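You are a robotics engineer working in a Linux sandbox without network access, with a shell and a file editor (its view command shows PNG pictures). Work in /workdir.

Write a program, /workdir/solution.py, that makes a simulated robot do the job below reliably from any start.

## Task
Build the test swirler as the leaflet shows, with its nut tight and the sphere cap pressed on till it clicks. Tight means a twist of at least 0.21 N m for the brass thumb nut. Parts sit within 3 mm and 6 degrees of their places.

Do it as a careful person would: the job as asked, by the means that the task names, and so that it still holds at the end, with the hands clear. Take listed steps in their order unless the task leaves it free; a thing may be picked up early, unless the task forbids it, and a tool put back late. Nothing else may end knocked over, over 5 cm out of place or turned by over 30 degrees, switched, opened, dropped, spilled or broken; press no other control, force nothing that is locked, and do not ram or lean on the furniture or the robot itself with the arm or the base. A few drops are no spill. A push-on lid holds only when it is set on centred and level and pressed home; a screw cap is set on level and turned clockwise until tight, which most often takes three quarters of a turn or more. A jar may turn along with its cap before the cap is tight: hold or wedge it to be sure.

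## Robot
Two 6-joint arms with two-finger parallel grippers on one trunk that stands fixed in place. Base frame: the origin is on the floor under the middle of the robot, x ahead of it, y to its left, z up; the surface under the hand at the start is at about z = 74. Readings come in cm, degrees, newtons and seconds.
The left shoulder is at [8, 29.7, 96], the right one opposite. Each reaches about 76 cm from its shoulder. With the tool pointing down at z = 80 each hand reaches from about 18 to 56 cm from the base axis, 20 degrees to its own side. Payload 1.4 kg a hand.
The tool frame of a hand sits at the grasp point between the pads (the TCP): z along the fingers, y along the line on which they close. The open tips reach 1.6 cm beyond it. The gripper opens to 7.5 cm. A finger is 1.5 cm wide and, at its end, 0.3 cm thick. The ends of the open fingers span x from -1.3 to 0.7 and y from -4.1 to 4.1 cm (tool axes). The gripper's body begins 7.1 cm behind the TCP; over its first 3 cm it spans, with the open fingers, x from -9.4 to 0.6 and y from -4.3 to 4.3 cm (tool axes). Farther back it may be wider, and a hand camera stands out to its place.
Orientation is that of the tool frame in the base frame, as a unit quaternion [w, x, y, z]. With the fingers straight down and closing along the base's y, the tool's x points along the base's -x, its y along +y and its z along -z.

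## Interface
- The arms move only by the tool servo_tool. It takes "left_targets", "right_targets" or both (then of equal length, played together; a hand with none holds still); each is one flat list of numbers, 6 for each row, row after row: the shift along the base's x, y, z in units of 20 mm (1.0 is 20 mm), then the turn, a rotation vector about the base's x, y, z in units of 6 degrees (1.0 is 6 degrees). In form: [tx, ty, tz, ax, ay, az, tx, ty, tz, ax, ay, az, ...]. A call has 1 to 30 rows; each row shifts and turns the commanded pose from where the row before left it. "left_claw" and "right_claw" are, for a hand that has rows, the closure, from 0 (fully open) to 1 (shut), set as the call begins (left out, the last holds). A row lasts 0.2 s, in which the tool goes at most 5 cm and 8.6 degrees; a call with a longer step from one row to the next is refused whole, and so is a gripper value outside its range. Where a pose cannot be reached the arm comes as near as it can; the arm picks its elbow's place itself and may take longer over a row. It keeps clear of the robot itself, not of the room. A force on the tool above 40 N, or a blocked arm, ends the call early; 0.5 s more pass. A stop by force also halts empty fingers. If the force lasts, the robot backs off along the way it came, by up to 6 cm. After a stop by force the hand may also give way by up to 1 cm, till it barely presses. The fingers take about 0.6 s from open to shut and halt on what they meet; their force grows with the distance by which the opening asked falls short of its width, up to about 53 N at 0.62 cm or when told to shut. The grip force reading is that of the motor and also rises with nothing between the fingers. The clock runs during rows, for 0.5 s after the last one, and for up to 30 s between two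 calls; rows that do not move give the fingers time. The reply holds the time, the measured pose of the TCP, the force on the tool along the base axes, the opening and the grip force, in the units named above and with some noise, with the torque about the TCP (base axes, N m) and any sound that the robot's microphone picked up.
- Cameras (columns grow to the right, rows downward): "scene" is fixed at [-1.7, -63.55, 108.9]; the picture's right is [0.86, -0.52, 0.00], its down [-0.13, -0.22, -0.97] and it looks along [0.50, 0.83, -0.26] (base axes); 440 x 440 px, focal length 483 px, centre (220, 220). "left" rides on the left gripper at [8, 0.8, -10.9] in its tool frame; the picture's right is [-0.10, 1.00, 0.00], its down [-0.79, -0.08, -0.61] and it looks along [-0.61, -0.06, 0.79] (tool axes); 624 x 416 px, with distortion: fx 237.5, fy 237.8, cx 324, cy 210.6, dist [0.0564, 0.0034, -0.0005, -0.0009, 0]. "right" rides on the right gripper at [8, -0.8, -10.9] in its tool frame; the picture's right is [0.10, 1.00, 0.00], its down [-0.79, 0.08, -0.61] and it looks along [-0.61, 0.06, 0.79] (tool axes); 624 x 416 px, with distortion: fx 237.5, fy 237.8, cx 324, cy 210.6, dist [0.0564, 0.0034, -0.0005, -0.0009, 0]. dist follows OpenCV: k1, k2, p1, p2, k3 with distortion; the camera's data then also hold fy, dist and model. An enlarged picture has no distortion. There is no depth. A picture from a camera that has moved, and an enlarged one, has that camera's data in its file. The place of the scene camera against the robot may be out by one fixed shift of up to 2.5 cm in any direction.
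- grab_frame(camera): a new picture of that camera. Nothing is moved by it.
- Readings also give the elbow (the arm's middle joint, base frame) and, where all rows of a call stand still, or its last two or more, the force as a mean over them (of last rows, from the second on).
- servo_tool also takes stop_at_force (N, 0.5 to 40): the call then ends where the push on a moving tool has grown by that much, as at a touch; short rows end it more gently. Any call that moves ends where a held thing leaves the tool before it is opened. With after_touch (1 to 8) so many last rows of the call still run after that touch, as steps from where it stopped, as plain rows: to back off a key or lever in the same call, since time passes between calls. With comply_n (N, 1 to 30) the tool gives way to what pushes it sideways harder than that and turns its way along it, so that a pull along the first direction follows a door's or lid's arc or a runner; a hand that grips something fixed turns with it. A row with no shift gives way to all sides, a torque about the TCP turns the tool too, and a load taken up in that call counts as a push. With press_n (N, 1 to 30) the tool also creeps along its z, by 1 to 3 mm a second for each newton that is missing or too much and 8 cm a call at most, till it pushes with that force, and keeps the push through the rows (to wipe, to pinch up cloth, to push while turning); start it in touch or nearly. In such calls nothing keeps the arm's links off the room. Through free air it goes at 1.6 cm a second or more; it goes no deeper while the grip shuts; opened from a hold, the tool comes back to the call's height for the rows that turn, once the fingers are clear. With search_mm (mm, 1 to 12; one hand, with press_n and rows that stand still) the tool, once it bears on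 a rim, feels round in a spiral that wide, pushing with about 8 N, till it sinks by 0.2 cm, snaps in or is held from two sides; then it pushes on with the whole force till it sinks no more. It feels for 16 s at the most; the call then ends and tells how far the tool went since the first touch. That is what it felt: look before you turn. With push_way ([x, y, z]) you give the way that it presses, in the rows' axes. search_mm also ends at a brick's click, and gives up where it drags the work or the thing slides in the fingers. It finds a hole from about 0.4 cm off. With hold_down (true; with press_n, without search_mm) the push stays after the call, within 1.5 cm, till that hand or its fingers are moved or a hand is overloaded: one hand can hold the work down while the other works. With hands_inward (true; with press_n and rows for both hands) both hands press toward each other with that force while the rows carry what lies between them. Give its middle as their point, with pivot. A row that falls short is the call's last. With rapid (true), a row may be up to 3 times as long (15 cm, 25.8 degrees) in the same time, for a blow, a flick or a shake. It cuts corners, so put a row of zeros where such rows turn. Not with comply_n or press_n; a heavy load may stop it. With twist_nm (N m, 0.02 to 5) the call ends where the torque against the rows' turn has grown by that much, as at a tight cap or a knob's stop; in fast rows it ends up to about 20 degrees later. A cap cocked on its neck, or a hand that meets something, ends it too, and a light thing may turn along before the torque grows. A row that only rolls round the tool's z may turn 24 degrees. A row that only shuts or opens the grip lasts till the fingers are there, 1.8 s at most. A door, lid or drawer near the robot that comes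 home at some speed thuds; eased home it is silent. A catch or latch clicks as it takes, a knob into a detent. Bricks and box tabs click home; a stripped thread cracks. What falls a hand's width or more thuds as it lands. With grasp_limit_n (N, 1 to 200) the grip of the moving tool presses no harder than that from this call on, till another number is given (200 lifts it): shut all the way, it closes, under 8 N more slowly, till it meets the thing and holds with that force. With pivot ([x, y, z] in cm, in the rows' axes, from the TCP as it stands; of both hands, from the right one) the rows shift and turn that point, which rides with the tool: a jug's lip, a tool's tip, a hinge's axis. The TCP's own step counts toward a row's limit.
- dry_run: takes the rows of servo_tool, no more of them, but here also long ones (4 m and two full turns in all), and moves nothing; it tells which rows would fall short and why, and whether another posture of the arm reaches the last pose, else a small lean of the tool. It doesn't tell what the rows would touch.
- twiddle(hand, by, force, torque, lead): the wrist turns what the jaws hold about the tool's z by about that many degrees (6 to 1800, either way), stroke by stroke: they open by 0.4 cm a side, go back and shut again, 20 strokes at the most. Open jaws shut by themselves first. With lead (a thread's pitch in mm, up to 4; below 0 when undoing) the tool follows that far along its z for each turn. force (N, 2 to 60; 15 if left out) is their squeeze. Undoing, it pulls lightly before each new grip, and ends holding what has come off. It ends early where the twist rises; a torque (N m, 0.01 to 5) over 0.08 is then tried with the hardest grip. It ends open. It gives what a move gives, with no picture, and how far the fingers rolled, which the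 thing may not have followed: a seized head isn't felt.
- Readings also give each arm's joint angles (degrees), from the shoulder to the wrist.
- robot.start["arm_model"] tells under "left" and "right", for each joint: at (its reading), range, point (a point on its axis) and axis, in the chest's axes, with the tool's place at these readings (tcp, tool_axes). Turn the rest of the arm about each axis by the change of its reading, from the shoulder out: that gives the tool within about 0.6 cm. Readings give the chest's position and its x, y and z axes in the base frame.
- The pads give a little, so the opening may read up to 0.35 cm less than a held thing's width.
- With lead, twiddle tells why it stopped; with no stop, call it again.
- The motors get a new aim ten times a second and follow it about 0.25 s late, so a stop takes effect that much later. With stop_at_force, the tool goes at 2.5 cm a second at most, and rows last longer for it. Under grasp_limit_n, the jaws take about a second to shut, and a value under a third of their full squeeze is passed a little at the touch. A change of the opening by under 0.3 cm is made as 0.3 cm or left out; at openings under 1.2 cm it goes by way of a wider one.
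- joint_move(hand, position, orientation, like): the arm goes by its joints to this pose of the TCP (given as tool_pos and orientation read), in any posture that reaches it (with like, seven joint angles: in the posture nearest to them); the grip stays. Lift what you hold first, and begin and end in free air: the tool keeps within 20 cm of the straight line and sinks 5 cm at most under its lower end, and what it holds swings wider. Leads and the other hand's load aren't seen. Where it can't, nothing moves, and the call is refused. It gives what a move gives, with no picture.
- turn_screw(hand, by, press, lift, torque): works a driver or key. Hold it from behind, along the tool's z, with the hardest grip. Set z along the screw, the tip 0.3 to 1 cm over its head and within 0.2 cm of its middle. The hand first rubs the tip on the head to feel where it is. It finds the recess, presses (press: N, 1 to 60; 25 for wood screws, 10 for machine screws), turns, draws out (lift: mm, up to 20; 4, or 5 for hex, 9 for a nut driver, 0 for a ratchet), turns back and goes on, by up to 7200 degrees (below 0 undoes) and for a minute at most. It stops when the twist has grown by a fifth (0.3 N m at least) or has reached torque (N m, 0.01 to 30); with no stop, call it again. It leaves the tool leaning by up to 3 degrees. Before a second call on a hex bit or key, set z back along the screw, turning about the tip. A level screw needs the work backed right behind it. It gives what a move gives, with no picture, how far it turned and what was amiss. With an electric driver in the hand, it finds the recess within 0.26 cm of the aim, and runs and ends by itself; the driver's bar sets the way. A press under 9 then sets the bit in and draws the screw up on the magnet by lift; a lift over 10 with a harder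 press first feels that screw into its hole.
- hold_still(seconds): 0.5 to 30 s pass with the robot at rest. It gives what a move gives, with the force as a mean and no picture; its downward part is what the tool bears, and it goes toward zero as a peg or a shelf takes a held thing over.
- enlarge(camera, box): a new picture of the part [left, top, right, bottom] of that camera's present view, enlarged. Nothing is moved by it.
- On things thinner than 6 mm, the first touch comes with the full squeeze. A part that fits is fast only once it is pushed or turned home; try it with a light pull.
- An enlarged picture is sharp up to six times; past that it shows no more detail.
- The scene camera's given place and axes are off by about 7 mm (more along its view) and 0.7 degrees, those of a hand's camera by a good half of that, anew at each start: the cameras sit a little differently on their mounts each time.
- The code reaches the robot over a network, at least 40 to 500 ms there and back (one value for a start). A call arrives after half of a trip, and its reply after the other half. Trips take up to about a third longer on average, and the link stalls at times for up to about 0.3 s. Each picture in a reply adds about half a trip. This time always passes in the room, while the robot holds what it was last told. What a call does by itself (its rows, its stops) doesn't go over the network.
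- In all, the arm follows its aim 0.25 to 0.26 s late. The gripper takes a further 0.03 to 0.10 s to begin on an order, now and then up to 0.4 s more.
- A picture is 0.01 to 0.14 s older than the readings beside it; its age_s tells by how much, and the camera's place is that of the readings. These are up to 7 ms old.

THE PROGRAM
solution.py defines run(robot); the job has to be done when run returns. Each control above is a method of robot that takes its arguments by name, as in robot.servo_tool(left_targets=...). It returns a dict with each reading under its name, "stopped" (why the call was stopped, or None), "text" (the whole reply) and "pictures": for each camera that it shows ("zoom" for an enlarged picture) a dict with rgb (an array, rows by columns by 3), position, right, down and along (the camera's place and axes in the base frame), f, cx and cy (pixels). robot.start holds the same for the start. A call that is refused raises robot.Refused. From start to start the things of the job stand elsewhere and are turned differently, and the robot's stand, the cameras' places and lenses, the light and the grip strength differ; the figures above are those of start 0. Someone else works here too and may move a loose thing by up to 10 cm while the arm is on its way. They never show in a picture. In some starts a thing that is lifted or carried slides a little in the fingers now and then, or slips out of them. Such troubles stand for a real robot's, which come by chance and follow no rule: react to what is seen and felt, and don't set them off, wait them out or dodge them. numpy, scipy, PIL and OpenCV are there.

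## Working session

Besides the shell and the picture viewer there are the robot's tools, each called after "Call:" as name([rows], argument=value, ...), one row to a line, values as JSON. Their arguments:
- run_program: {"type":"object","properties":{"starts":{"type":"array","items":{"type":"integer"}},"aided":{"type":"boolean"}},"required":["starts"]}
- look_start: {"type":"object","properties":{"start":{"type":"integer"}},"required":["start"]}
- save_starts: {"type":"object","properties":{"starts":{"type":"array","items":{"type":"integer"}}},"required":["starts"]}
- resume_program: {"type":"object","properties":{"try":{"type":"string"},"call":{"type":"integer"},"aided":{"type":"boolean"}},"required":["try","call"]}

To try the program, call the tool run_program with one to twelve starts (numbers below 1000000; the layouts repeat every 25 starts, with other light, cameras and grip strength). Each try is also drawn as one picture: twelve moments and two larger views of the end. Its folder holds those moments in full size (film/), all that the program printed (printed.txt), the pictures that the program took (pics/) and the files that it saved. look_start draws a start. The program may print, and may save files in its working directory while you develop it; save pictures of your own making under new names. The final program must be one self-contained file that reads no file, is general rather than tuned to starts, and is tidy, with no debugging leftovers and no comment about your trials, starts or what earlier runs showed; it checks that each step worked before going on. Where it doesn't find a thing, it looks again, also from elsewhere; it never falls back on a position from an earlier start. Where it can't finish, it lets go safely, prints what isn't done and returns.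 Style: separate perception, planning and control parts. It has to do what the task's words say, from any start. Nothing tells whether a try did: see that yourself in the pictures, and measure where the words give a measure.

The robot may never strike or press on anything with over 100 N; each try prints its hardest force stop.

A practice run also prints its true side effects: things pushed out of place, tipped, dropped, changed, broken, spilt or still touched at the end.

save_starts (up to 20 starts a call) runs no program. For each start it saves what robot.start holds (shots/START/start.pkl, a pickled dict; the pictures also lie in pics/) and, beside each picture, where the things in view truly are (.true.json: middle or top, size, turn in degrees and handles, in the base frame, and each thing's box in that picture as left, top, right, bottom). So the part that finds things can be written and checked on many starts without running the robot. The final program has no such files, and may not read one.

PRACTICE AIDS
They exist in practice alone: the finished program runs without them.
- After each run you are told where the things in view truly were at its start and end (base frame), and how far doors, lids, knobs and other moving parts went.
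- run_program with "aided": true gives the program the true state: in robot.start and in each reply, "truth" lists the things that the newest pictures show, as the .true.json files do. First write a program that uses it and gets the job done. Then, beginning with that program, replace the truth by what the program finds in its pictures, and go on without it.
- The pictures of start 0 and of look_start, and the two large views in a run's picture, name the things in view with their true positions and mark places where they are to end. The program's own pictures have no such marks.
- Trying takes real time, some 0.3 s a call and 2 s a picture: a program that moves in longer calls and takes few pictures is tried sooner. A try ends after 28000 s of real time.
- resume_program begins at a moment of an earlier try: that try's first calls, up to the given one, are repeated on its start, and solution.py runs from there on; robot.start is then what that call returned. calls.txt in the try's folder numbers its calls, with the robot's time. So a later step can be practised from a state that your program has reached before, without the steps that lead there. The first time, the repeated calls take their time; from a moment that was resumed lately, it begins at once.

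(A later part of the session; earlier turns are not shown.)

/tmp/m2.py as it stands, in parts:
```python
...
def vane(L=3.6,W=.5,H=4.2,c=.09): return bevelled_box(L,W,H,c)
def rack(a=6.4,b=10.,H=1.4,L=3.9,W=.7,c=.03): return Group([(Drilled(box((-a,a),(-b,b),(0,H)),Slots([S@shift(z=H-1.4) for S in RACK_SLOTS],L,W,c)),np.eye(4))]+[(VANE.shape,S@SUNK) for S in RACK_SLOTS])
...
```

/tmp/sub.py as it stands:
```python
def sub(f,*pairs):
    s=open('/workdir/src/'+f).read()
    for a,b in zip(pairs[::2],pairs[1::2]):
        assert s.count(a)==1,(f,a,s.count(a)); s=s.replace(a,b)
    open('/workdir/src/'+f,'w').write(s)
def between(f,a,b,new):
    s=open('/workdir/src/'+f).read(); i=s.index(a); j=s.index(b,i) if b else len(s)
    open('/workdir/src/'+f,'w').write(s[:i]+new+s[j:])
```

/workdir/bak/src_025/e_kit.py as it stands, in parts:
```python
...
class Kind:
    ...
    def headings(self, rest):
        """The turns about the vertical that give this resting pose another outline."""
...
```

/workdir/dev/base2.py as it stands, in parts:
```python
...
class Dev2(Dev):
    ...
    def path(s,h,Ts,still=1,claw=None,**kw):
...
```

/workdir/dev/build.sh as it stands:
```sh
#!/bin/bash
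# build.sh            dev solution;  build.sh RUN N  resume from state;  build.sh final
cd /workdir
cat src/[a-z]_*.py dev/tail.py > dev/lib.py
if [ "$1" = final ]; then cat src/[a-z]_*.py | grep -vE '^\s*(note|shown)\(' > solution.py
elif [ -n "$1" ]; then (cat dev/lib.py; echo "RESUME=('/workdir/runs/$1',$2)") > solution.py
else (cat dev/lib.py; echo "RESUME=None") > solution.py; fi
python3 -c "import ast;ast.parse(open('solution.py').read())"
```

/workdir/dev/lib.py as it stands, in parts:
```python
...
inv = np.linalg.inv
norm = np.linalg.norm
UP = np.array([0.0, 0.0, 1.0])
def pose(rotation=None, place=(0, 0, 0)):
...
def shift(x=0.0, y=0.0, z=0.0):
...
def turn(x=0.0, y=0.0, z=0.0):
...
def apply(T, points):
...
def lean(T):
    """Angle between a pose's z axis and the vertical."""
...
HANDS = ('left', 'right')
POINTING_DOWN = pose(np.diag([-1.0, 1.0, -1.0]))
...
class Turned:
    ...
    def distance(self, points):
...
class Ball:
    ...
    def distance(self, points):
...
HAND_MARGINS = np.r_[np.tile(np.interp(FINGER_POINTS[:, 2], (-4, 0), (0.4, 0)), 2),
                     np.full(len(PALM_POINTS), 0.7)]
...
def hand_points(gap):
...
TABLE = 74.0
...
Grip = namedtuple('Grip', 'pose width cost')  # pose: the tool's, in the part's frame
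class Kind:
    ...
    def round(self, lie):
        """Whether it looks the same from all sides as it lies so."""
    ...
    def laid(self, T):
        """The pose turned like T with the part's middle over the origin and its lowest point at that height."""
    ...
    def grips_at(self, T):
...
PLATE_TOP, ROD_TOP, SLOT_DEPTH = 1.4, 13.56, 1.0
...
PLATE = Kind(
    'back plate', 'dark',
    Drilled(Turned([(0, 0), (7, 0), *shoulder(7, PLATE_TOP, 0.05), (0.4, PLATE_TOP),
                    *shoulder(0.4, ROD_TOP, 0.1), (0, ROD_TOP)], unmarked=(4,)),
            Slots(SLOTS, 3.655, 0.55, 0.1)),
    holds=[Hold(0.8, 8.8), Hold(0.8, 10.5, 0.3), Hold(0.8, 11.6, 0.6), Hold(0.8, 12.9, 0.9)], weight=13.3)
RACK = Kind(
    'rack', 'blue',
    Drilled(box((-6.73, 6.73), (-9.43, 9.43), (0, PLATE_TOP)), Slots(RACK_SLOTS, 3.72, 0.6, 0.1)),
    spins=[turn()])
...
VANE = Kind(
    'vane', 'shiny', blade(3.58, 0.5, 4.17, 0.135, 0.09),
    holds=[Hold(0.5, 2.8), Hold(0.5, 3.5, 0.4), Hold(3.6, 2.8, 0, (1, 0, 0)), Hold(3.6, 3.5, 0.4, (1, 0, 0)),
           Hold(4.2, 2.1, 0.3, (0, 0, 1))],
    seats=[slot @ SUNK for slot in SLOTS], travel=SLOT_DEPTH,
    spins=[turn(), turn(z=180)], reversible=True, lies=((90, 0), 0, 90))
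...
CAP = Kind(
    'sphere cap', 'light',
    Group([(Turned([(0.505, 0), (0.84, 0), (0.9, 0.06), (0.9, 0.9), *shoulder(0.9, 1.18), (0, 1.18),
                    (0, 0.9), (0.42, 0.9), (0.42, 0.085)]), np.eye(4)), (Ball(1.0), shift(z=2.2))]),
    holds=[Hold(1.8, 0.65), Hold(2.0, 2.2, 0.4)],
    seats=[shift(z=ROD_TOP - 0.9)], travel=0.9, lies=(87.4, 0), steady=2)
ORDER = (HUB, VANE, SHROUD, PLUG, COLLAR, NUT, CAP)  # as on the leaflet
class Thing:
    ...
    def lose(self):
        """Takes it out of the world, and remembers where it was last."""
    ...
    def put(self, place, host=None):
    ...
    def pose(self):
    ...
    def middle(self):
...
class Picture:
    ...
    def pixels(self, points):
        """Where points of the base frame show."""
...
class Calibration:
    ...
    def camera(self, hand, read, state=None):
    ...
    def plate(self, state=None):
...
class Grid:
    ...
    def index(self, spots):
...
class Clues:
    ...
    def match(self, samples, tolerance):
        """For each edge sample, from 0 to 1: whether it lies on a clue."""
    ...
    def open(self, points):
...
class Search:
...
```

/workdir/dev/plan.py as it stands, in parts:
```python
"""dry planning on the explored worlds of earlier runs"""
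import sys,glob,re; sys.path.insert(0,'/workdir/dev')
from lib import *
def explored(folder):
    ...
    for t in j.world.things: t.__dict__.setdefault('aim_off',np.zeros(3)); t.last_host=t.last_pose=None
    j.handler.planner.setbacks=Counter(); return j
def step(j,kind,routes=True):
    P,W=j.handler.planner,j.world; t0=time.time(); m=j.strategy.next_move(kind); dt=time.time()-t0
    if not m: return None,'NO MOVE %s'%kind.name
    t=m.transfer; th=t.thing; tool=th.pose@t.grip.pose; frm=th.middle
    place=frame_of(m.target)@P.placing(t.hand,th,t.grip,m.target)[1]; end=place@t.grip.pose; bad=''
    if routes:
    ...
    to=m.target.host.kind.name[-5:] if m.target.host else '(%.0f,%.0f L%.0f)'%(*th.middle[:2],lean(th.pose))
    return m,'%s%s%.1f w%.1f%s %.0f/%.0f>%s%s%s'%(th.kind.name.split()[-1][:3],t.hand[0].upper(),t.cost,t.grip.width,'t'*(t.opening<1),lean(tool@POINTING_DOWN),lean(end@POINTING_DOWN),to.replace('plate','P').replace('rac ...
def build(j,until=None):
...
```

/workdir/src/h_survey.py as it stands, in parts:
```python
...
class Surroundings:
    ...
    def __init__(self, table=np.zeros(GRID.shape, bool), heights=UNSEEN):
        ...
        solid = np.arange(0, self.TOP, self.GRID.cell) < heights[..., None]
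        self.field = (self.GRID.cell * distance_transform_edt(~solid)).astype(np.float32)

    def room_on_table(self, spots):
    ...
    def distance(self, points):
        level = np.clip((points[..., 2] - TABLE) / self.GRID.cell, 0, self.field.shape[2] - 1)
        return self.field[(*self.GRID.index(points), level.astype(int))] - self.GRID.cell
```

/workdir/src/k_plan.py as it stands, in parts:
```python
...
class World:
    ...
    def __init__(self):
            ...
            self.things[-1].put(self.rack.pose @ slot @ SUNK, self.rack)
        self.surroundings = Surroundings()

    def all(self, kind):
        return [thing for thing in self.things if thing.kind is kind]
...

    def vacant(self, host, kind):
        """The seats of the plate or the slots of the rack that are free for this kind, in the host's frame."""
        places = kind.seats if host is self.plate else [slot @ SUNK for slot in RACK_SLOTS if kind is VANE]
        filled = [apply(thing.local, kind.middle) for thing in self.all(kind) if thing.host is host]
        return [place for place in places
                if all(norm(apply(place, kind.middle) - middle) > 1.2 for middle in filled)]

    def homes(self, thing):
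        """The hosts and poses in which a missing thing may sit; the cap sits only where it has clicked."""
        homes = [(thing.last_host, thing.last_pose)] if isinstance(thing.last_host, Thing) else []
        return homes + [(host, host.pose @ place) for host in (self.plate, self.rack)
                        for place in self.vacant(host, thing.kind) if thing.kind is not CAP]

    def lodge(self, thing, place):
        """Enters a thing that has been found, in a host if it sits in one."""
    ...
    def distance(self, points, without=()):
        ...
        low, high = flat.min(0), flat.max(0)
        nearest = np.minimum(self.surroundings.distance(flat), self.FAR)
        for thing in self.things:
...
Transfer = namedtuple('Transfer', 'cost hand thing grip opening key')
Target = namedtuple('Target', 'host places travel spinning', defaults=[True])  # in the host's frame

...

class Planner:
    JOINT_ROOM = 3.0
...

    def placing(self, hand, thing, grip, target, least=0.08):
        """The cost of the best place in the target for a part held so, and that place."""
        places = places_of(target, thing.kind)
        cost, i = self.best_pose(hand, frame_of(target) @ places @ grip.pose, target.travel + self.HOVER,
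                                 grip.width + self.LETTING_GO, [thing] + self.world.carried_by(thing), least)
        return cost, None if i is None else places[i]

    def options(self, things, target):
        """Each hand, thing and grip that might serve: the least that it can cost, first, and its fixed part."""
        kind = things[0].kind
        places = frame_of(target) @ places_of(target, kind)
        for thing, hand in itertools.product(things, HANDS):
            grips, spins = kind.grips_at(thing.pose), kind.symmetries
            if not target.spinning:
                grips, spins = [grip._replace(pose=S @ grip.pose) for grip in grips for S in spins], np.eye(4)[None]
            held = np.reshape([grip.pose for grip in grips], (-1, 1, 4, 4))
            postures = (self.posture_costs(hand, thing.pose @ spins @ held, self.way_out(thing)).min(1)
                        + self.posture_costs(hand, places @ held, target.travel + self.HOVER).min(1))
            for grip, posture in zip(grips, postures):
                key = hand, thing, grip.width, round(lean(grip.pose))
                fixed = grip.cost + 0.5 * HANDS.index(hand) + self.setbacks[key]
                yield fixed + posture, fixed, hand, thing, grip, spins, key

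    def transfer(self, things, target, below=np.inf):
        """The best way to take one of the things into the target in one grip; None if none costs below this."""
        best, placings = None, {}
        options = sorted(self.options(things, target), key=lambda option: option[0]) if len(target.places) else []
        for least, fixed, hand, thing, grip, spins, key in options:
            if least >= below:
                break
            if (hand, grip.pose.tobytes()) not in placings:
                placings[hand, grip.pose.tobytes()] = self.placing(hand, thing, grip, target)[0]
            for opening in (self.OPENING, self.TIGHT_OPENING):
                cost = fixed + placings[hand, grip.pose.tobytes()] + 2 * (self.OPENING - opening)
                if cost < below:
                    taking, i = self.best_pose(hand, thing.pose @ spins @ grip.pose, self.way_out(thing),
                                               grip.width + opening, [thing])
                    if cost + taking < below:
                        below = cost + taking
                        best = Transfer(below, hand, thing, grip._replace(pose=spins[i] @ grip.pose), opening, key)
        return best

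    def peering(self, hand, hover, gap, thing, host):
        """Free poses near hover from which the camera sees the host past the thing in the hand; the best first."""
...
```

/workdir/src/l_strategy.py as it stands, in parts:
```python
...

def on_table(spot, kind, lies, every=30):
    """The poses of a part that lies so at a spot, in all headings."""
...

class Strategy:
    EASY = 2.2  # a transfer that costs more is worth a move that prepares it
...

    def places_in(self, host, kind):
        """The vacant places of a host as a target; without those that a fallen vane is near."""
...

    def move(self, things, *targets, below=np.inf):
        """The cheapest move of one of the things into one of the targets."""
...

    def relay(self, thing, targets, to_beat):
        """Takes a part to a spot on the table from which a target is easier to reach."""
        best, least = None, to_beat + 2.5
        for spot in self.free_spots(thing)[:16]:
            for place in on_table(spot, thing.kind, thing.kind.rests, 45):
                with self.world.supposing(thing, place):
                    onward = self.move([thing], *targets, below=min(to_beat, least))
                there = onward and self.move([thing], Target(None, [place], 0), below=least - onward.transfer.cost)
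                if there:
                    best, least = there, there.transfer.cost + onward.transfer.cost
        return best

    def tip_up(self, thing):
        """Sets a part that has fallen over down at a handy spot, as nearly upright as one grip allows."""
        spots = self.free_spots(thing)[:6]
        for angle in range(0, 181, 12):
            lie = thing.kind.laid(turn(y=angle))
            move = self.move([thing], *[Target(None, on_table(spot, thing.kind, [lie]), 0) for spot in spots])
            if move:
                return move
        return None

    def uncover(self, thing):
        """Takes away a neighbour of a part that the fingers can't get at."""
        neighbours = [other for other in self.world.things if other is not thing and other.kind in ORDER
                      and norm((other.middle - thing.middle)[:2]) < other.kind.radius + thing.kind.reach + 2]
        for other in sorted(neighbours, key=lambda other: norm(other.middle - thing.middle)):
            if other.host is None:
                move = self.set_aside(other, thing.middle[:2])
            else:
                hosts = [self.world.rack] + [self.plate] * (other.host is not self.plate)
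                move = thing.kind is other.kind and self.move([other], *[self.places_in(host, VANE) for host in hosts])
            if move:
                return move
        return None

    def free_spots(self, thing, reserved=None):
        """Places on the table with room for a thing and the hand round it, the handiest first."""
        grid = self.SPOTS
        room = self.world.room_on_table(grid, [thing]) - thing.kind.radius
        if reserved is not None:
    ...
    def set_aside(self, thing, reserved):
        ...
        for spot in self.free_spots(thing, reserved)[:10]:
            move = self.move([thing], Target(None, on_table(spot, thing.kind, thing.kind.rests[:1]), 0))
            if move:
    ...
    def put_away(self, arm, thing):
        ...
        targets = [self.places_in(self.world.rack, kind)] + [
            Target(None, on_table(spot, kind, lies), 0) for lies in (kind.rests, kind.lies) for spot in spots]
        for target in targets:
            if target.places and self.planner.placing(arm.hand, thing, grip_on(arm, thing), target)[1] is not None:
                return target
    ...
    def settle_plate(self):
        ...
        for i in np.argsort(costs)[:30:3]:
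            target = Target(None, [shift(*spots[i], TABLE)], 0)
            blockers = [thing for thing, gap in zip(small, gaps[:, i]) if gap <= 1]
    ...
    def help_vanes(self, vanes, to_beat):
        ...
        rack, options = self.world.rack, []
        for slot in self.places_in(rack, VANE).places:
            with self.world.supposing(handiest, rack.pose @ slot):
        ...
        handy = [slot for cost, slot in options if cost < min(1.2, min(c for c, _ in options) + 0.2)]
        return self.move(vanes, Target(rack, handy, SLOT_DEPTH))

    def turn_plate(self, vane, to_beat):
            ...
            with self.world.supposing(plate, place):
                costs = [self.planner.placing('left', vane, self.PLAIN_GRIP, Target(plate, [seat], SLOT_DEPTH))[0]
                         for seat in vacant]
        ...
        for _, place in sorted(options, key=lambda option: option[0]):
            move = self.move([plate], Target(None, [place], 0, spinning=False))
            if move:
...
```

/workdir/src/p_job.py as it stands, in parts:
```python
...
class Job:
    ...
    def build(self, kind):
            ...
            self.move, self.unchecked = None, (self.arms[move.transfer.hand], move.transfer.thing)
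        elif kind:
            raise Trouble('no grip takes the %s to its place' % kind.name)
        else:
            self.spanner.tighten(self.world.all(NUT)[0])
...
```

```bash
cd /workdir; cat > /tmp/q1.py <<'E'
import sys; sys.path.insert(0,'/workdir/dev')
from plan import *
j=explored('runs/024_start1'); W=j.world; P=j.handler.planner
print([t.middle[:2].round(0).tolist() for t in W.all(VANE)])
print(' | '.join(build(j)))
S=W.surroundings; G=S.GRID
for x in range(44,68,2): print(x,' '.join('%2d'%S.heights[G.index(np.array([x,y]))] for y in np.arange(50,66,1.)))
for v in j.strategy.loose(VANE):
    print(v.middle)
    for g in VANE.grips[1]:
        for k,Sy in enumerate(VANE.symmetries):
            T=v.pose@Sy@g.pose
            pc=P.posture_costs('left',T[None],3.5)[0]
            if np.isfinite(pc):
                pts=hand_points(g.width+.8); a=W.clearance([T],pts,HAND_MARGINS,[v])[0][0]; s=(S.distance(apply(T,pts))-HAND_MARGINS).min()
                print('   w%.1f lean %.0f sym %d pc %.1f clear %.2f surr %.2f'%(g.width,lean(g.pose@POINTING_DOWN),k,pc,a,s))
E
python3 /tmp/q1.py; cp runs/024_start1/film.png /tmp/a.png
```

```text
[[44.0, 49.0], [47.0, 50.0], [51.0, 51.0], [55.0, 52.0], [58.0, 53.0], [45.0, 42.0], [49.0, 43.0], [53.0, 44.0], [56.0, 45.0]]
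hubL1.3 w2.0 25/25>P | vanL0.4 w3.6 0/0>P | vanL0.4 w0.5 0/0>P | vanL0.7 w3.6 0/0>P | vanL0.8 w0.5 0/0>P | vanL0.6 w3.6 15/15>R | vanL0.9 w0.5 0/0>P | vanL0.8 w3.6 15/15>R | vanL1.2 w0.5 0/0>P | vanL1.5 w3.6 35/35>R | plaL1.2 w0.8 0/0>(50,23 L0) | vanL0.6 w0.5 0/0>P | vanL2.9 w3.6 55/55>R | vanL1.3 w0.5 15/15>P | NO MOVE vane
44  0  0  0  0  0  0  0  0  0 36 36 36 36 36 36 36
46  0  0  0  0  0  0  0  0  0 36 36 36 36 36 36 36
48  0  0  0  0  0  0  0  0  0 36 36 36 36 36 36 36
50  0  0  0  0  0  0  0  0  0 36 36 36 36 36 36 36
52  0  0  0  0  0  0  0  0  0 36 36 36 36 36 36 36
54  0  0  0  0  0  0  0  0  0 36 36 36 36 36 36 36
56  0  0  0  0  0  0  0  0 36 36 36 36 36 36 36 36
58  0  0  0  0  0  0  0  0 36 36 36 36 36 36 36 36
60  0  0  0  0  0  0  0  0 36 36 36 36 36 36 36 36
62  0  0  0  0  0  0  0  0 36 36 36 36 36 36 36 36
64  0  0  0  0  0  0  0  0  0 36 36 36 36 36 36 36
66  0  0  0  0  0  0  0  0  0 36 36 36 36 36 36 36
[58.19 52.9  76.44]
   w3.6 lean 25 sym 1 pc 0.6 clear -1.20 surr -1.20
   w3.6 lean 35 sym 1 pc 0.7 clear -1.20 surr -1.20
   w3.6 lean 42 sym 1 pc 0.9 clear -0.90 surr -0.90
   w3.6 lean 48 sym 1 pc 1.0 clear -0.90 surr -0.90
   w3.6 lean 55 sym 1 pc 1.3 clear -0.99 surr -0.40
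   w3.6 lean 25 sym 1 pc 0.7 clear -1.20 surr -1.20
   w3.6 lean 35 sym 1 pc 0.7 clear -1.20 surr -1.20
   w3.6 lean 42 sym 1 pc 0.9 clear -0.90 surr -0.90
   w3.6 lean 48 sym 1 pc 1.0 clear -0.90 surr -0.90
   w3.6 lean 55 sym 1 pc 1.3 clear -0.40 surr -0.40
```

Call:
look_start(start=1)

```text
clock: 0.0
left_tool_pos: [30.34, 44.63, 95.88]
left_orientation: [-0.001, -0.001, 1.0, 0.003]
left_ft_force: [0.8, -0.8, 0.2]
left_ft_torque: [0.01, -0.01, -0.01]
left_finger_gap: 7.5
left_finger_force: 0.1
left_joint angles: [-26.8, 11.1, 0.0, 97.2, 71.6, 90.3, -26.7]
left_elbow: [12.31, 33.2, 121.9]
right_tool_pos: [31.6, -34.87, 95.34]
right_orientation: [-0.001, 0.001, 1.0, -0.006]
right_ft_force: [0.8, 0.8, -0.1]
right_ft_torque: [0.02, 0.0, -0.02]
right_finger_gap: 7.5
right_finger_force: 0.0
right_joint angles: [-8.9, 7.2, 0.0, 103.0, 69.7, 90.7, -8.7]
right_elbow: [11.28, -30.79, 122.2]
chest position: [-0.01, 0.01, 96.0]
chest axes: [[1.0, -0.0004, 0.0], [0.0004, 1.0, 0.0], [0.0, 0.0, 1.0]]
pictures: runs/026_start1/pics/000_scene.png, runs/026_start1/pics/000_right.png, runs/026_start1/pics/000_left.png
```

```bash
cd /workdir; python3 - <<'E'
import cv2,numpy as np
a=cv2.imread('runs/026_start1/pics/000_scene.png'); b=cv2.imread('runs/026_start1/pics/000_left.png')
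cv2.imwrite('/tmp/a.png',np.hstack([cv2.resize(a,(416,416)),b]))
E
```

```text
(no output)
```

View /tmp/a.png

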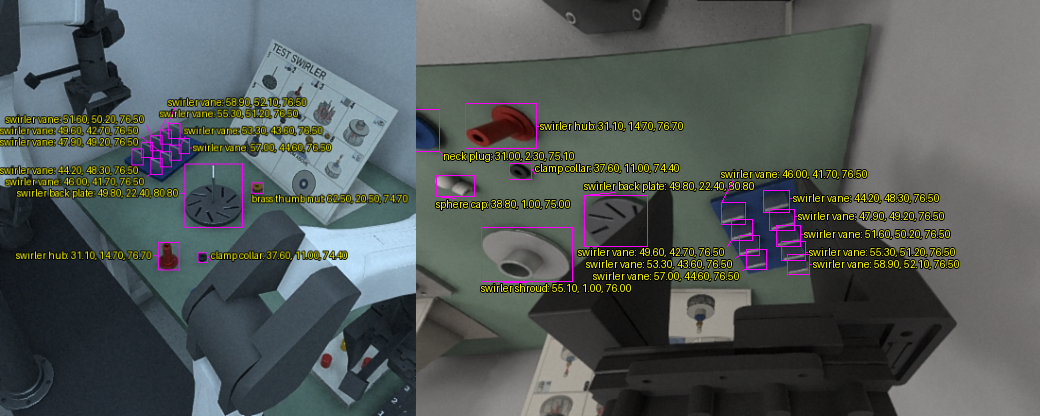

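```bash
cd /workdir; cat > /tmp/q2.py <<'E'
import sys; sys.path.insert(0,'/workdir/dev')
from plan import *
f=sorted(glob.glob('runs/024_start1/views*.pkl'),key=lambda f:int(re.findall(r'views(\d+)',f)[0]))
print(f[:4]); j=explored('runs/024_start1'); views=fetch(f[1]); C=j.handler.eyes.calibration
ims=[]
for v in views[1:3]:
    v.picture.camera=C.camera(v.hand,v.read); im=np.clip(v.picture.rgb*1.7,0,255).astype(np.uint8); print(v.picture.camera[:3,3])
    for y,c in ((58,(255,0,0)),(62,(0,0,255))):
        for u in v.picture.pixels(np.array([[x,y,74] for x in range(20,90,3)])): cv2.circle(im,tuple(u.astype(int)),1,c,-1)
    ims.append(im)
cv2.imwrite('/tmp/a.png',np.hstack(ims)[...,::-1])
E
python3 /tmp/q2.py
```

```text
['runs/024_start1/views30.pkl', 'runs/024_start1/views76.pkl', 'runs/024_start1/views92.pkl', 'runs/024_start1/views291.pkl']
[ 22.03  18.45 104.  ]
[ 30.06  29.44 100.7 ]Traceback (most recent call last):
  File "/tmp/q2.py", line 9, in <module>
    for u in v.picture.pixels(np.array([[x,y,74] for x in range(20,90,3)])): cv2.circle(im,tuple(u.astype(int)),1,c,-1)
                                                                             ~~~~~~~~~~^^^^^^^^^^^^^^^^^^^^^^^^^^^^^^^^
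cv2.error: OpenCV(4.12.0) :-1: error: (-5:Bad argument) in function 'circle'
> Overload resolution failed:
>  - Can't parse 'center'. Sequence item with index 1 has a wrong type
>  - Can't parse 'center'. Sequence item with index 1 has a wrong type
```

View /tmp/a.png

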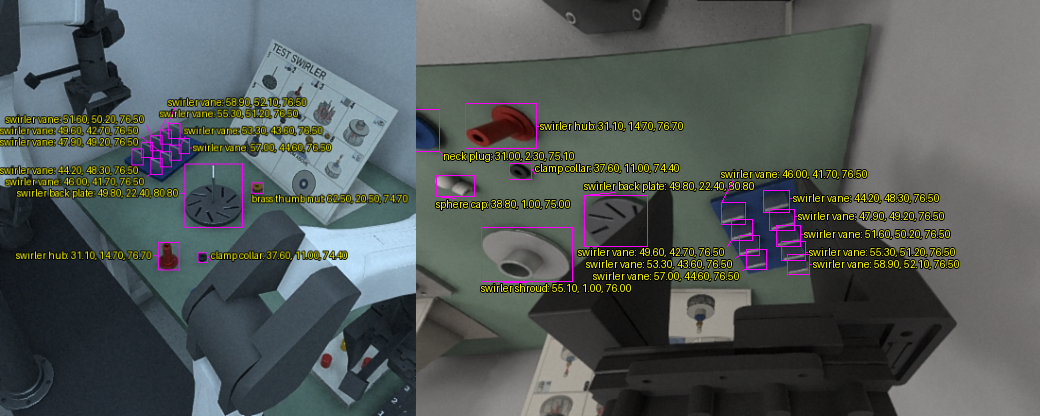

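```bash
cd /workdir; sed -i 's/tuple(u.astype(int))/tuple(np.clip(u,-999,999).astype(int).tolist())/' /tmp/q2.py; python3 /tmp/q2.py
```

```text
['runs/024_start1/views30.pkl', 'runs/024_start1/views76.pkl', 'runs/024_start1/views92.pkl', 'runs/024_start1/views291.pkl']
[ 22.03  18.45 104.  ]
[ 30.06  29.44 100.7 ]
```

View /tmp/a.png

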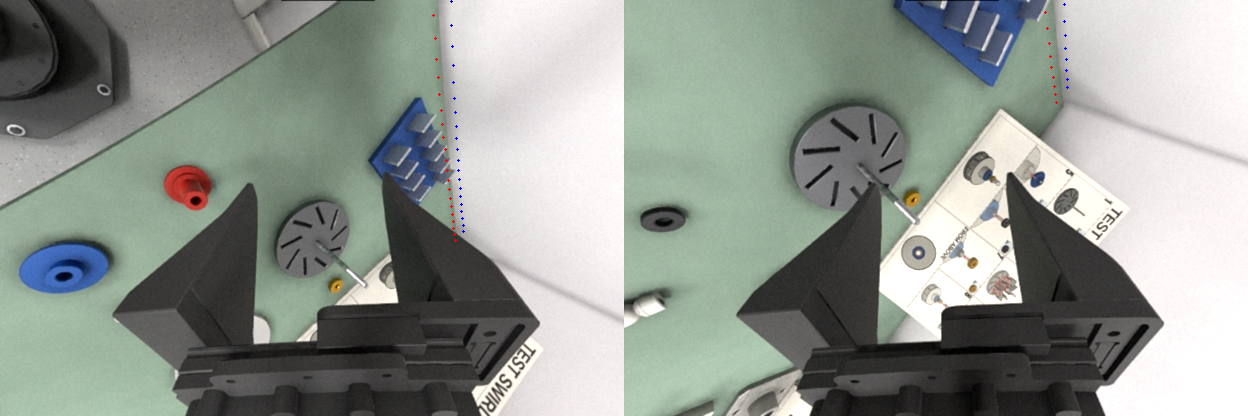

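```bash
cd /workdir; python3 - <<'E'
import sys; sys.path.insert(0,'/tmp')
from sub import sub, between
sub('h_survey.py','''        self.field = (self.GRID.cell * distance_transform_edt(~solid)).astype(np.float32)
''','''        cells = distance_transform_edt(~solid) - np.where(solid, distance_transform_edt(solid), 1)
        self.field = (self.GRID.cell * cells).astype(np.float32)
''',"level.astype(int))] - self.GRID.cell","level.astype(int))]")
sub('k_plan.py','''        self.surroundings = Surroundings()
''','''        self.surroundings = Surroundings()
        self.leeway = 0.0  # how much of the safe margin to the surroundings is given up
''','self.surroundings.distance(flat), self.FAR','self.surroundings.distance(flat) + self.leeway, self.FAR')
sub('p_job.py','''        elif kind:
''','''        elif kind:
            self.world.leeway = min(self.world.leeway + 0.8, 1.6)
''')
s=open('/workdir/dev/plan.py').read()
s=s.replace("j.handler.planner.setbacks=Counter();","j.handler.planner.setbacks=Counter(); j.world.leeway=0;")
s=s.replace("    if not m: return None","    if not m and W.leeway<1.5: W.leeway+=.8; return step(j,kind,routes)\n    if not m: return None")
s=s.replace("' %.0fs'%dt*(dt>8))","' %.0fs'%dt*(dt>8)+' lee%.1f'%W.leeway*(W.leeway>0))")
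open('/workdir/dev/plan.py','w').write(s)
E
dev/build.sh; cat > dev/stray.py <<'E'
import sys; sys.path.insert(0,'/workdir/dev')
from plan import *
rng=np.random.default_rng(int(sys.argv[1])); kinds=[k for k in ORDER if k.name.split()[-1] in sys.argv[3].split(',')]
for trial in range(int(sys.argv[2])):
    s=rng.choice([0,2,3,4,5,6,7,33,9,10,11]); kind=kinds[trial%len(kinds)]; fn='/tmp/pre_%d_%s.pkl'%(s,kind.name[-3:])
    if not os.path.exists(fn):
        j=explored('runs/024_start%d'%s); build(j,kind); keep(j,fn)
    j=fetch(fn,Spy(type('R',(),dict(start={},Refused=KeyError))())); W=j.world
    if kind is VANE:
        for _ in range(rng.integers(0,8)): step(j,VANE,False)
    th=j.strategy.loose(kind)[0]; origin=th.middle; th.lose()
    for _ in range(999):
        i=rng.integers(len(kind.lies)) if kind is not VANE and kind is not CAP else 0
        f=rng.uniform(); xy=(origin*f+W.plate.middle*(1-f))[:2]+rng.normal(size=2)*4
        z=TABLE+PLATE_TOP*(norm(xy-W.plate.middle[:2])<6.5 or RACK.shape.distance(apply(inv(W.rack.pose),[*xy,TABLE+.7]))<-.5)
        T=shift(*xy,z)@turn(z=rng.uniform(0,360))@kind.lies[i]
        if W.distance(apply(T,kind.points)+.03*UP).min()>0: break
    th.put(T); out=[]; t0=time.time()
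    while th.host is None and len(out)<9:
        m,t=step(j,kind); out.append(t)
        if not m: break
    print('OK ' if th.host else 'BAD',s,'L%.0f'%lean(T),T[:3,3].round(0),'d%.0f'%norm(xy-W.plate.middle[:2]),' | '.join(out),flush=True)
E
(python3 dev/plan.py runs/024_start1 | tail -c 420; timeout 500 python3 dev/stray.py 1 16 vane > /tmp/p1.txt 2>&1) & timeout 540 python3 dev/stray.py 2 20 hub,plug,collar,nut,cap > /tmp/p2.txt 2>&1; wait; cat /tmp/p1.txt /tmp/p2.txt
```

```text
L1.3 w2.0 25/25>P | vanL0.6 w3.6 15/15>R | vanL0.8 w3.6 15/15>R | vanL1.5 w3.6 35/35>R | plaL1.2 w0.8 0/0>(50,23 L0) | vanL2.9 w3.6 55/55>R | vanL2.1 w3.6 48/48>R lee1.6 | vanL1.5 w0.5 15/15>P lee1.6 | shrL1.3 w5.2 25/25>P lee1.6 | pluL0.5 w2.2 0/0>P lee1.6 | colL0.6 w2.2 0/0>P lee1.6 | nutL3.8 w3.0t 35/35>(35,13 L0) lee1.6 | nutL0.3 w3.0 0/0>P lee1.6 | capL2.5 w2.0 35/52>(31,6 L0) lee1.6 | capL0.8 w2.0 0/0>P lee1.6
OK  6 L90 [42. 17. 74.] d18 vanL3.4 w3.6 48/42>P
OK  0 L90 [41. 19. 76.] d6 vanL1.9 w3.6 0/0>(32,20 L90) | vanR3.5 w3.6 48/42>P
OK  6 L90 [33. -0. 76.] d5 vanR5.0 w3.6t 15/15>(35,-11 L90) 30s | vanL2.9 w3.6 48/42>P
OK  6 L90 [52. 32. 76.] d32 vanL2.3 w4.2 0/0>(47,16 L90) 8s | vanL3.0 w3.6 48/42>P
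BAD 7 L90 [50. 18. 76.] d12 vanL0.0 w3.6 0/0>R | vanL0.7 w3.6 0/0>P | vanL0.7 w0.5 0/0>P | vanL0.7 w0.5 0/0>P | plaL1.1 w0.8 0/0>(41,7 L0) | vanL0.6 w0.5 0/0>P | NO MOVE vane
OK  4 L90 [46. 24. 74.] d13 vanL0.6 w3.6 0/0>(29,-3 L90) | vanL4.0 w3.6 48/42>P
OK  3 L90 [45. 34. 76.] d19 vanL1.8 w3.6 0/0>(31,2 L90) 9s | vanL4.2 w3.6 48/42>P
BAD 10 L90 [53. 32. 76.] d18 vanL0.7 w3.6 15/15>R | vanL0.5 w0.5 0/0>R | vanL1.2 w0.5 0/0>P | vanL1.0 w3.6 25/25>R | vanL0.5 w0.5 0/0>R | vanL1.6 w0.5 15/15>P | NO MOVE vane
OK  3 L90 [38. 36. 76.] d21 vanL2.4 w3.6 15/15>(31,2 L90) 14s | vanL3.6 w3.6 48/42>P
OK  0 L90 [33. 23. 74.] d16 vanL0.8 w3.6 0/0>(32,20 L90) 9s | vanR3.5 w3.6 48/42>P
OK  0 L90 [41. 34. 76.] d23 vanL2.0 w3.6 0/0>(32,20 L90) 13s | vanR3.5 w3.6 48/42>P
BAD 0 L90 [45. 22. 76.] d6 vanL0.7 w0.5 0/0>R 12s | vanL0.9 w3.6 0/0>R | vanL0.4 w0.5 0/0>R | vanL0.4 w0.5 0/0>P | vanL0.4 w0.5 0/0>R 8s | vanL0.4 w0.5 0/0>P 8s | vanL0.4 w0.5 0/0>R 10s | vanL0.4 w0.5 0/0>P | vanL0.4 w0.5 0/0>R
OK  0 L90 [41. 31. 76.] d20 vanL2.1 w4.2 0/0>(31,-3 L90) 13s | vanR3.5 w3.6 48/42>P
OK  6 L90 [51. 21. 74.] d22 vanL3.0 w3.6 48/42>P
OK  33 L90 [50. 14. 74.] d10 vanL1.1 w3.6 0/0>(35,-5 L90) | vanL3.7 w3.6 48/42>P
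OK  9 L90 [50. 21. 76.] d12 vanL1.8 w3.6 0/0>(34,2 L90) | vanL3.0 w3.6 48/42>P
OK  10 L0 [48. 10. 74.] d13 pluL0.4 w2.2 0/0>(37,-12 L0) | plaL1.2 w0.8 15/15>(39,19 L0) | hubL1.5 w2.0 25/25>P
OK  9 L141 [41. 12. 76.] d15 pluL3.4 w5.2 48/33>(36,5 L0) tip | pluL0.1 w2.2 0/0>P
OK  0 L0 [48.  1. 74.] d13 colL0.9 w2.2 0/0>P
OK  11 L90 [39. 24. 75.] d11 nutL5.0 w3.0t 21/45>(35,4 L90) tip 14s | nutR3.1 w3.0 35/55>P
OK  10 L87 [37. 19. 75.] d10 capL2.9 w2.0 35/52>(37,4 L0) | capL0.7 w2.0 0/0>P
OK  7 L104 [65. 34. 76.] d38 plaL0.9 w0.8 15/15>(41,7 L0) | hubL5.1 w4.4 28/45>(35,-18 L104) tip | hubR2.6 w2.0 25/55>(55,4 L0) tip | hubL1.8 w2.0 25/25>P
OK  9 L141 [37.  9. 76.] d19 pluL5.0 w5.2 44/39>(36,5 L0) tip | pluL0.1 w2.2 0/0>P
OK  6 L0 [27. 12. 74.] d12 colL0.5 w2.2 0/0>P
OK  2 L90 [32. -0. 75.] d19 nutL2.3 w3.0 42/48>P
OK  11 L87 [28. -2. 75.] d23 capL2.5 w2.0 35/52>(35,0 L0) | capL0.6 w2.0 0/0>P
OK  2 L0 [47. 23. 74.] d10 hubL1.5 w2.0 25/25>P
BAD 0 L141 [40.  5. 76.] d10 NO MOVE neck plug
```

```bash
cd /workdir; grep -h "DROP" runs/025_start*/notes.txt | sed -E 's/^[0-9]+ \* DROP //; s/from \[[^]]*\] //' | python3 -c "
import sys,re
for l in sys.stdin:
    m=re.match(r'(.*?) at \[(\S+) (\S+) (\S+)\] -> \[(?:\(\[(\S+), (\S+), (\S+)\], (\S+), (\S+?)\))?',l)
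    print(m[1].split()[-1],'h%.0f'%(float(m[4])-74),'d%.0f z%.1f t%s;'%(((float(m[2])-float(m[5]))**2+(float(m[3])-float(m[6]))**2)**.5,float(m[7])-74,m[9]) if m[5] else 'GONE;',end=' ')
"
```

```text
hub h20 d1 z4.1 t0; vane h11 d3 z1.1 t97; vane h10 d3 z0.2 t90; vane h12 d14 z0.2 t90; vane h12 d0 z3.5 t0; vane h9 d6 z0.7 t97; vane h12 d3 z0.7 t90; vane h6 d1 z1.6 t90; shroud h20 d0 z8.4 t64; plug h5 d1 z1.1 t0; collar h7 d0 z0.4 t0; nut h18 d0 z2.1 t0; cap h4 d2 z1.0 t88; hub h20 d0 z4.1 t0; vane h6 d0 z2.1 t0; vane h8 d0 z3.5 t0; vane h9 d6 z3.5 t0; vane h9 d8 z1.6 t90; shroud h7 d0 z2.0 t0; plug h18 d6 z1.1 t180; collar h9 d10 z0.4 t0; nut h9 d9 z0.7 t0; cap h18 d25 z1.0 t88; hub h20 d6 z2.2 t120; vane h7 d3 z1.6 t90; vane h7 d1 z1.6 t90; vane h6 d1 z2.1 t0; vane h6 d1 z3.5 t0; vane h10 d1 z2.1 t0; vane h8 d1 z3.5 t0; vane h10 d2 z1.6 t90; vane h9 d6 z1.6 t90; shroud h19 d7 z2.0 t180; plug h6 d1 z1.1 t0; collar h17 d1 z3.8 t0; nut h17 d5 z2.1 t180; vane h7 d2 z1.6 t90; vane h7 d0 z3.5 t0; vane h5 d0 z3.5 t0; vane h6 d3 z3.2 t90; vane h10 d5 z3.2 t90; shroud h10 d1 z2.0 t0; plug h7 d2 z1.1 t0; collar h6 d4 z0.4 t0; nut h8 d1 z0.7 t0; hub h8 d3 z2.7 t0; vane h9 d1 z2.1 t0; vane h11 d2 z0.2 t90; vane h8 d7 z0.2 t90; shroud h19 d6 z4.9 t27; plug h18 d28 z1.6 t141; collar h17 d1 z1.8 t180; nut h4 d1 z0.7 t0; hub h17 d7 z1.6 t104; vane h6 d5 z0.2 t90; vane h10 d1 z3.5 t0; vane h9 d5 z2.5 t0; vane h9 d1 z2.5 t0; shroud h9 d2 z2.0 t0; plug h9 d1 z1.1 t0; collar h4 d1 z0.4 t0; nut h9 d1 z0.7 t180; cap h17 d21 z-73.0 t88; 
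```

```bash
cd /workdir; python3 - <<'E'
import sys; sys.path.insert(0,'/tmp')
from sub import sub, between
between('k_plan.py',"Target = namedtuple","class Planner:",'''

class Target:
    """Places for a part, in a host's frame or else on the table; travel is the guided way into them."""

    def __init__(self, kind, host, places, spinning=True):
        self.host, self.spinning, self.travel = host, spinning, kind.travel if host else 0
        self.frame = host.pose if host else np.eye(4)
        self.places = np.reshape([place @ S for place in places for S in kind.symmetries[:None if spinning else 1]],
                                 (-1, 4, 4))
        self.bounds, self.costs = {}, {}  # of placing, as far as they are worked out, by hand and grip


def grip_on(arm, thing):
    return Grip(inv(thing.local), arm.gap, 0)


''')
sub('k_plan.py',"        self.frame = host.pose if host else np.eye(4)\n","","""by hand and grip

""","""by hand and grip

    @property
    def poses(self):
        return self.host.pose @ self.places if self.host else self.places

""")
between('k_plan.py',"    def placing(","    def peering(",'''    def placing(self, hand, thing, grip, target, least=0.08):
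        """The cost of the best place in the target for a part held so, and that place."""
        cost, i = self.best_pose(hand, target.poses @ grip.pose, target.travel + self.HOVER,
                                 grip.width + self.LETTING_GO, [thing] + self.world.carried_by(thing), least)
        return cost, None if i is None else target.places[i]

    def options(self, things, target):
        """Each hand, thing and grip that might serve: the least that it can cost, first, and its fixed part."""
        kind = things[0].kind
        for thing, hand in itertools.product(things, HANDS):
            grips, spins = kind.grips_at(thing.pose), kind.symmetries
            if not target.spinning:
                grips, spins = [grip._replace(pose=S @ grip.pose) for grip in grips for S in spins], spins[:1]
            held = np.reshape([grip.pose for grip in grips], (-1, 1, 4, 4))
            for grip, taking in zip(grips, self.posture_costs(hand, thing.pose @ spins @ held, self.way_out(thing)).min(1)):
                if taking < np.inf:
                    name, key = (hand, grip.pose.tobytes()), (hand, thing, grip.width, round(lean(grip.pose)))
                    if name not in target.bounds:
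                        target.bounds[name] = self.posture_costs(
                            hand, target.poses @ grip.pose, target.travel + self.HOVER).min(initial=np.inf)
                    fixed = grip.cost + 0.5 * HANDS.index(hand) + self.setbacks[key]
                    yield fixed + taking + target.costs.get(name, target.bounds[name]), fixed, name, grip, spins, key

    def transfer(self, things, target, below=np.inf):
        """The best way to take one of the things into the target in one grip; None if none costs below this."""
        best = None
        for least, fixed, name, grip, spins, key in sorted(self.options(things, target), key=lambda option: option[0]):
            hand, thing = key[:2]
            if least >= below:
                break
            if name not in target.costs:
                target.costs[name] = self.placing(hand, thing, grip, target)[0]
            for opening in (self.OPENING, self.TIGHT_OPENING):
                cost = fixed + target.costs[name] + 2 * (self.OPENING - opening)
                if cost < below:
                    taking, i = self.best_pose(hand, thing.pose @ spins @ grip.pose, self.way_out(thing),
                                               grip.width + opening, [thing])
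                    if cost + taking < below:
                        below = cost + taking
                        best = Transfer(below, hand, thing, grip._replace(pose=spins[i] @ grip.pose), opening, key)
        return best

''')
between('l_strategy.py','def on_table(','class Strategy','''def on_table(spots, kind, lies, every=30):
    """The poses of a part that lies so at some spots, in all headings."""
    return [shift(*spot, TABLE) @ turn(z=angle) @ lie for spot in spots
            for lie in lies for angle in ([0] if kind.round(lie) else range(0, 360, every))]


''')
between('l_strategy.py','    def places_in(','    def move(','''    def vacant(self, host, kind):
        """The vacant places of a host, without those that a fallen vane is near."""
        return [place for place in self.world.vacant(host, kind) if all(
            norm((host.pose @ place)[:2, 3] - vane.middle[:2]) > self.nearness(vane, vane) for vane in self.strays())]

    def places_in(self, host, kind):
        return Target(kind, host, self.vacant(host, kind))

    @staticmethod
    def nearness(thing, other):
        """Within this distance, another part may keep the fingers from a part."""
        return thing.kind.reach + other.kind.radius + 1.5

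''')
between('l_strategy.py','    def relay(','    def free_spots(','''    def relay(self, thing, targets, to_beat):
        """Takes a part to a spot on the table from which a target is easier to reach."""
        kind, options = thing.kind, []
        for place in on_table(self.free_spots(thing)[:60], kind, kind.rests):
            with self.world.supposing(thing, place):
                bound = min((option[0] for target in targets for option in self.planner.options([thing], target)),
                            default=np.inf)
            if bound < to_beat:
                options.append((bound, place))
        best, least = None, to_beat + 2.5
        for bound, place in sorted(options, key=lambda option: option[0])[:250]:
            there = self.move([thing], Target(kind, None, [place]), below=least - bound)
            if there:
                with self.world.supposing(thing, place):
                    onward = self.move([thing], *targets, below=min(to_beat, least - there.transfer.cost))
                if onward:
                    best, least = there, there.transfer.cost + onward.transfer.cost
        return best

    def tip_up(self, thing):
        """Sets a part that has fallen over down at a handy spot, as nearly upright as one grip allows."""
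        kind, spots = thing.kind, self.free_spots(thing)[:24:2]
        for angle in range(0, 181, 12):
            move = self.move([thing], Target(kind, None, on_table(spots, kind, [kind.laid(turn(y=angle))])))
            if move:
                return move
        return None

    def uncover(self, thing):
        """Takes away a neighbour of a part that the fingers can't get at."""
        neighbours = [other for other in self.world.things if other is not thing and other.kind in ORDER
                      and norm((other.middle - thing.middle)[:2]) < self.nearness(thing, other)]
        for other in sorted(neighbours, key=lambda other: norm(other.middle - thing.middle)):
            if other.host is None:
                move = self.set_aside(other, thing.middle[:2])
            else:
                hosts = [self.world.rack] + [self.plate] * (other.host is not self.plate)
                move = thing.kind is other.kind and self.move([other], *[self.places_in(host, VANE) for host in hosts])
            if move:
                return move
        return None

''')
sub('l_strategy.py',"Target(None, on_table(spot, thing.kind, thing.kind.rests[:1]), 0)","Target(thing.kind, None, on_table([spot], thing.kind, thing.kind.rests[:1]))",
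"Target(None, on_table(spot, kind, lies), 0)","Target(kind, None, on_table([spot], kind, lies))",
"if target.places and self.planner","if self.planner",
"Target(None, [shift(*spots[i], TABLE)], 0)","Target(PLATE, None, [shift(*spots[i], TABLE)])",
"self.places_in(rack, VANE).places:","self.vacant(rack, VANE):",
"Target(rack, handy, SLOT_DEPTH)","Target(VANE, rack, handy)","Target(plate, [seat], SLOT_DEPTH)","Target(VANE, plate, [seat])",
"Target(None, [place], 0, spinning=False)","Target(PLATE, None, [place], spinning=False)")
s=open('/workdir/dev/plan.py').read()
s=s.replace("frame_of(m.target)@","(m.target.host.pose if m.target.host else np.eye(4))@")
open('/workdir/dev/plan.py','w').write(s)
E
dev/build.sh; (timeout 560 python3 dev/stray.py 1 16 vane > /tmp/p1.txt 2>&1) & timeout 560 python3 dev/stray.py 2 20 hub,plug,collar,nut,cap > /tmp/p2.txt 2>&1; wait; cat /tmp/p1.txt /tmp/p2.txt
```

```text
OK  6 L90 [42. 17. 74.] d18 vanL3.4 w3.6 48/42>P
OK  0 L90 [41. 19. 76.] d6 vanL2.0 w3.6 0/0>(32,20 L90) 31s | vanR3.5 w3.6 48/42>P
OK  6 L90 [33. -0. 76.] d5 vanR5.0 w3.6t 15/15>(30,-14 L90) 94s | vanL2.9 w3.6 48/42>P
OK  6 L90 [52. 32. 76.] d32 vanL2.4 w4.2 0/0>(40,18 L90) 33s | vanL2.9 w3.6 48/42>P
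BAD 7 L90 [50. 18. 76.] d12 vanL0.0 w3.6 0/0>R 39s | vanL0.7 w3.6 0/0>P 41s | vanL0.7 w0.5 0/0>P 45s | vanL0.7 w0.5 0/0>P 44s | plaL1.1 w0.8 0/0>(41,7 L0) 42s | vanL0.6 w0.5 0/0>P 40s | NO MOVE vane
OK  10 L0 [48. 10. 74.] d13 pluL0.4 w2.2 0/0>(37,-12 L0) | plaL1.2 w0.8 15/15>(39,19 L0) | hubL1.5 w2.0 25/25>P
OK  9 L141 [41. 12. 76.] d15 pluL3.4 w5.2 48/33>(33,1 L0) tip | pluL0.1 w2.2 0/0>P
OK  0 L0 [48.  1. 74.] d13 colL0.9 w2.2 0/0>P
OK  11 L90 [39. 24. 75.] d11 nutL5.0 w3.0t 21/45>(30,-18 L90) tip | nutR3.1 w3.0 25/65>P
OK  10 L87 [37. 19. 75.] d10 capL2.9 w2.0 35/52>(32,-7 L0) 11s | capL0.7 w2.0 0/0>P
OK  7 L104 [65. 34. 76.] d38 plaL0.9 w0.8 15/15>(41,7 L0) | hubL5.1 w4.4 28/45>(33,-22 L104) tip | hubR2.5 w2.0 25/55>(46,-3 L0) tip | hubL1.6 w2.0 25/25>P
OK  9 L141 [37.  9. 76.] d19 pluL5.0 w5.2 44/39>(33,1 L0) tip | pluL0.1 w2.2 0/0>P
OK  6 L0 [27. 12. 74.] d12 colL0.5 w2.2 0/0>P
OK  2 L90 [32. -0. 75.] d19 nutL2.3 w3.0 42/48>P
OK  11 L87 [28. -2. 75.] d23 capL2.5 w2.0 35/52>(35,0 L0) | capL0.6 w2.0 0/0>P
OK  2 L0 [47. 23. 74.] d10 hubL1.5 w2.0 25/25>P
BAD 0 L141 [40.  5. 76.] d10 NO MOVE neck plug
BAD 5 L90 [43. 10. 76.] d3 NO MOVE collar
OK  6 L180 [32. -9. 76.] d13 nutL2.6 w3.0 48/36>(28,-6 L90) tip | nutL4.9 w3.0 15/75>P
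```

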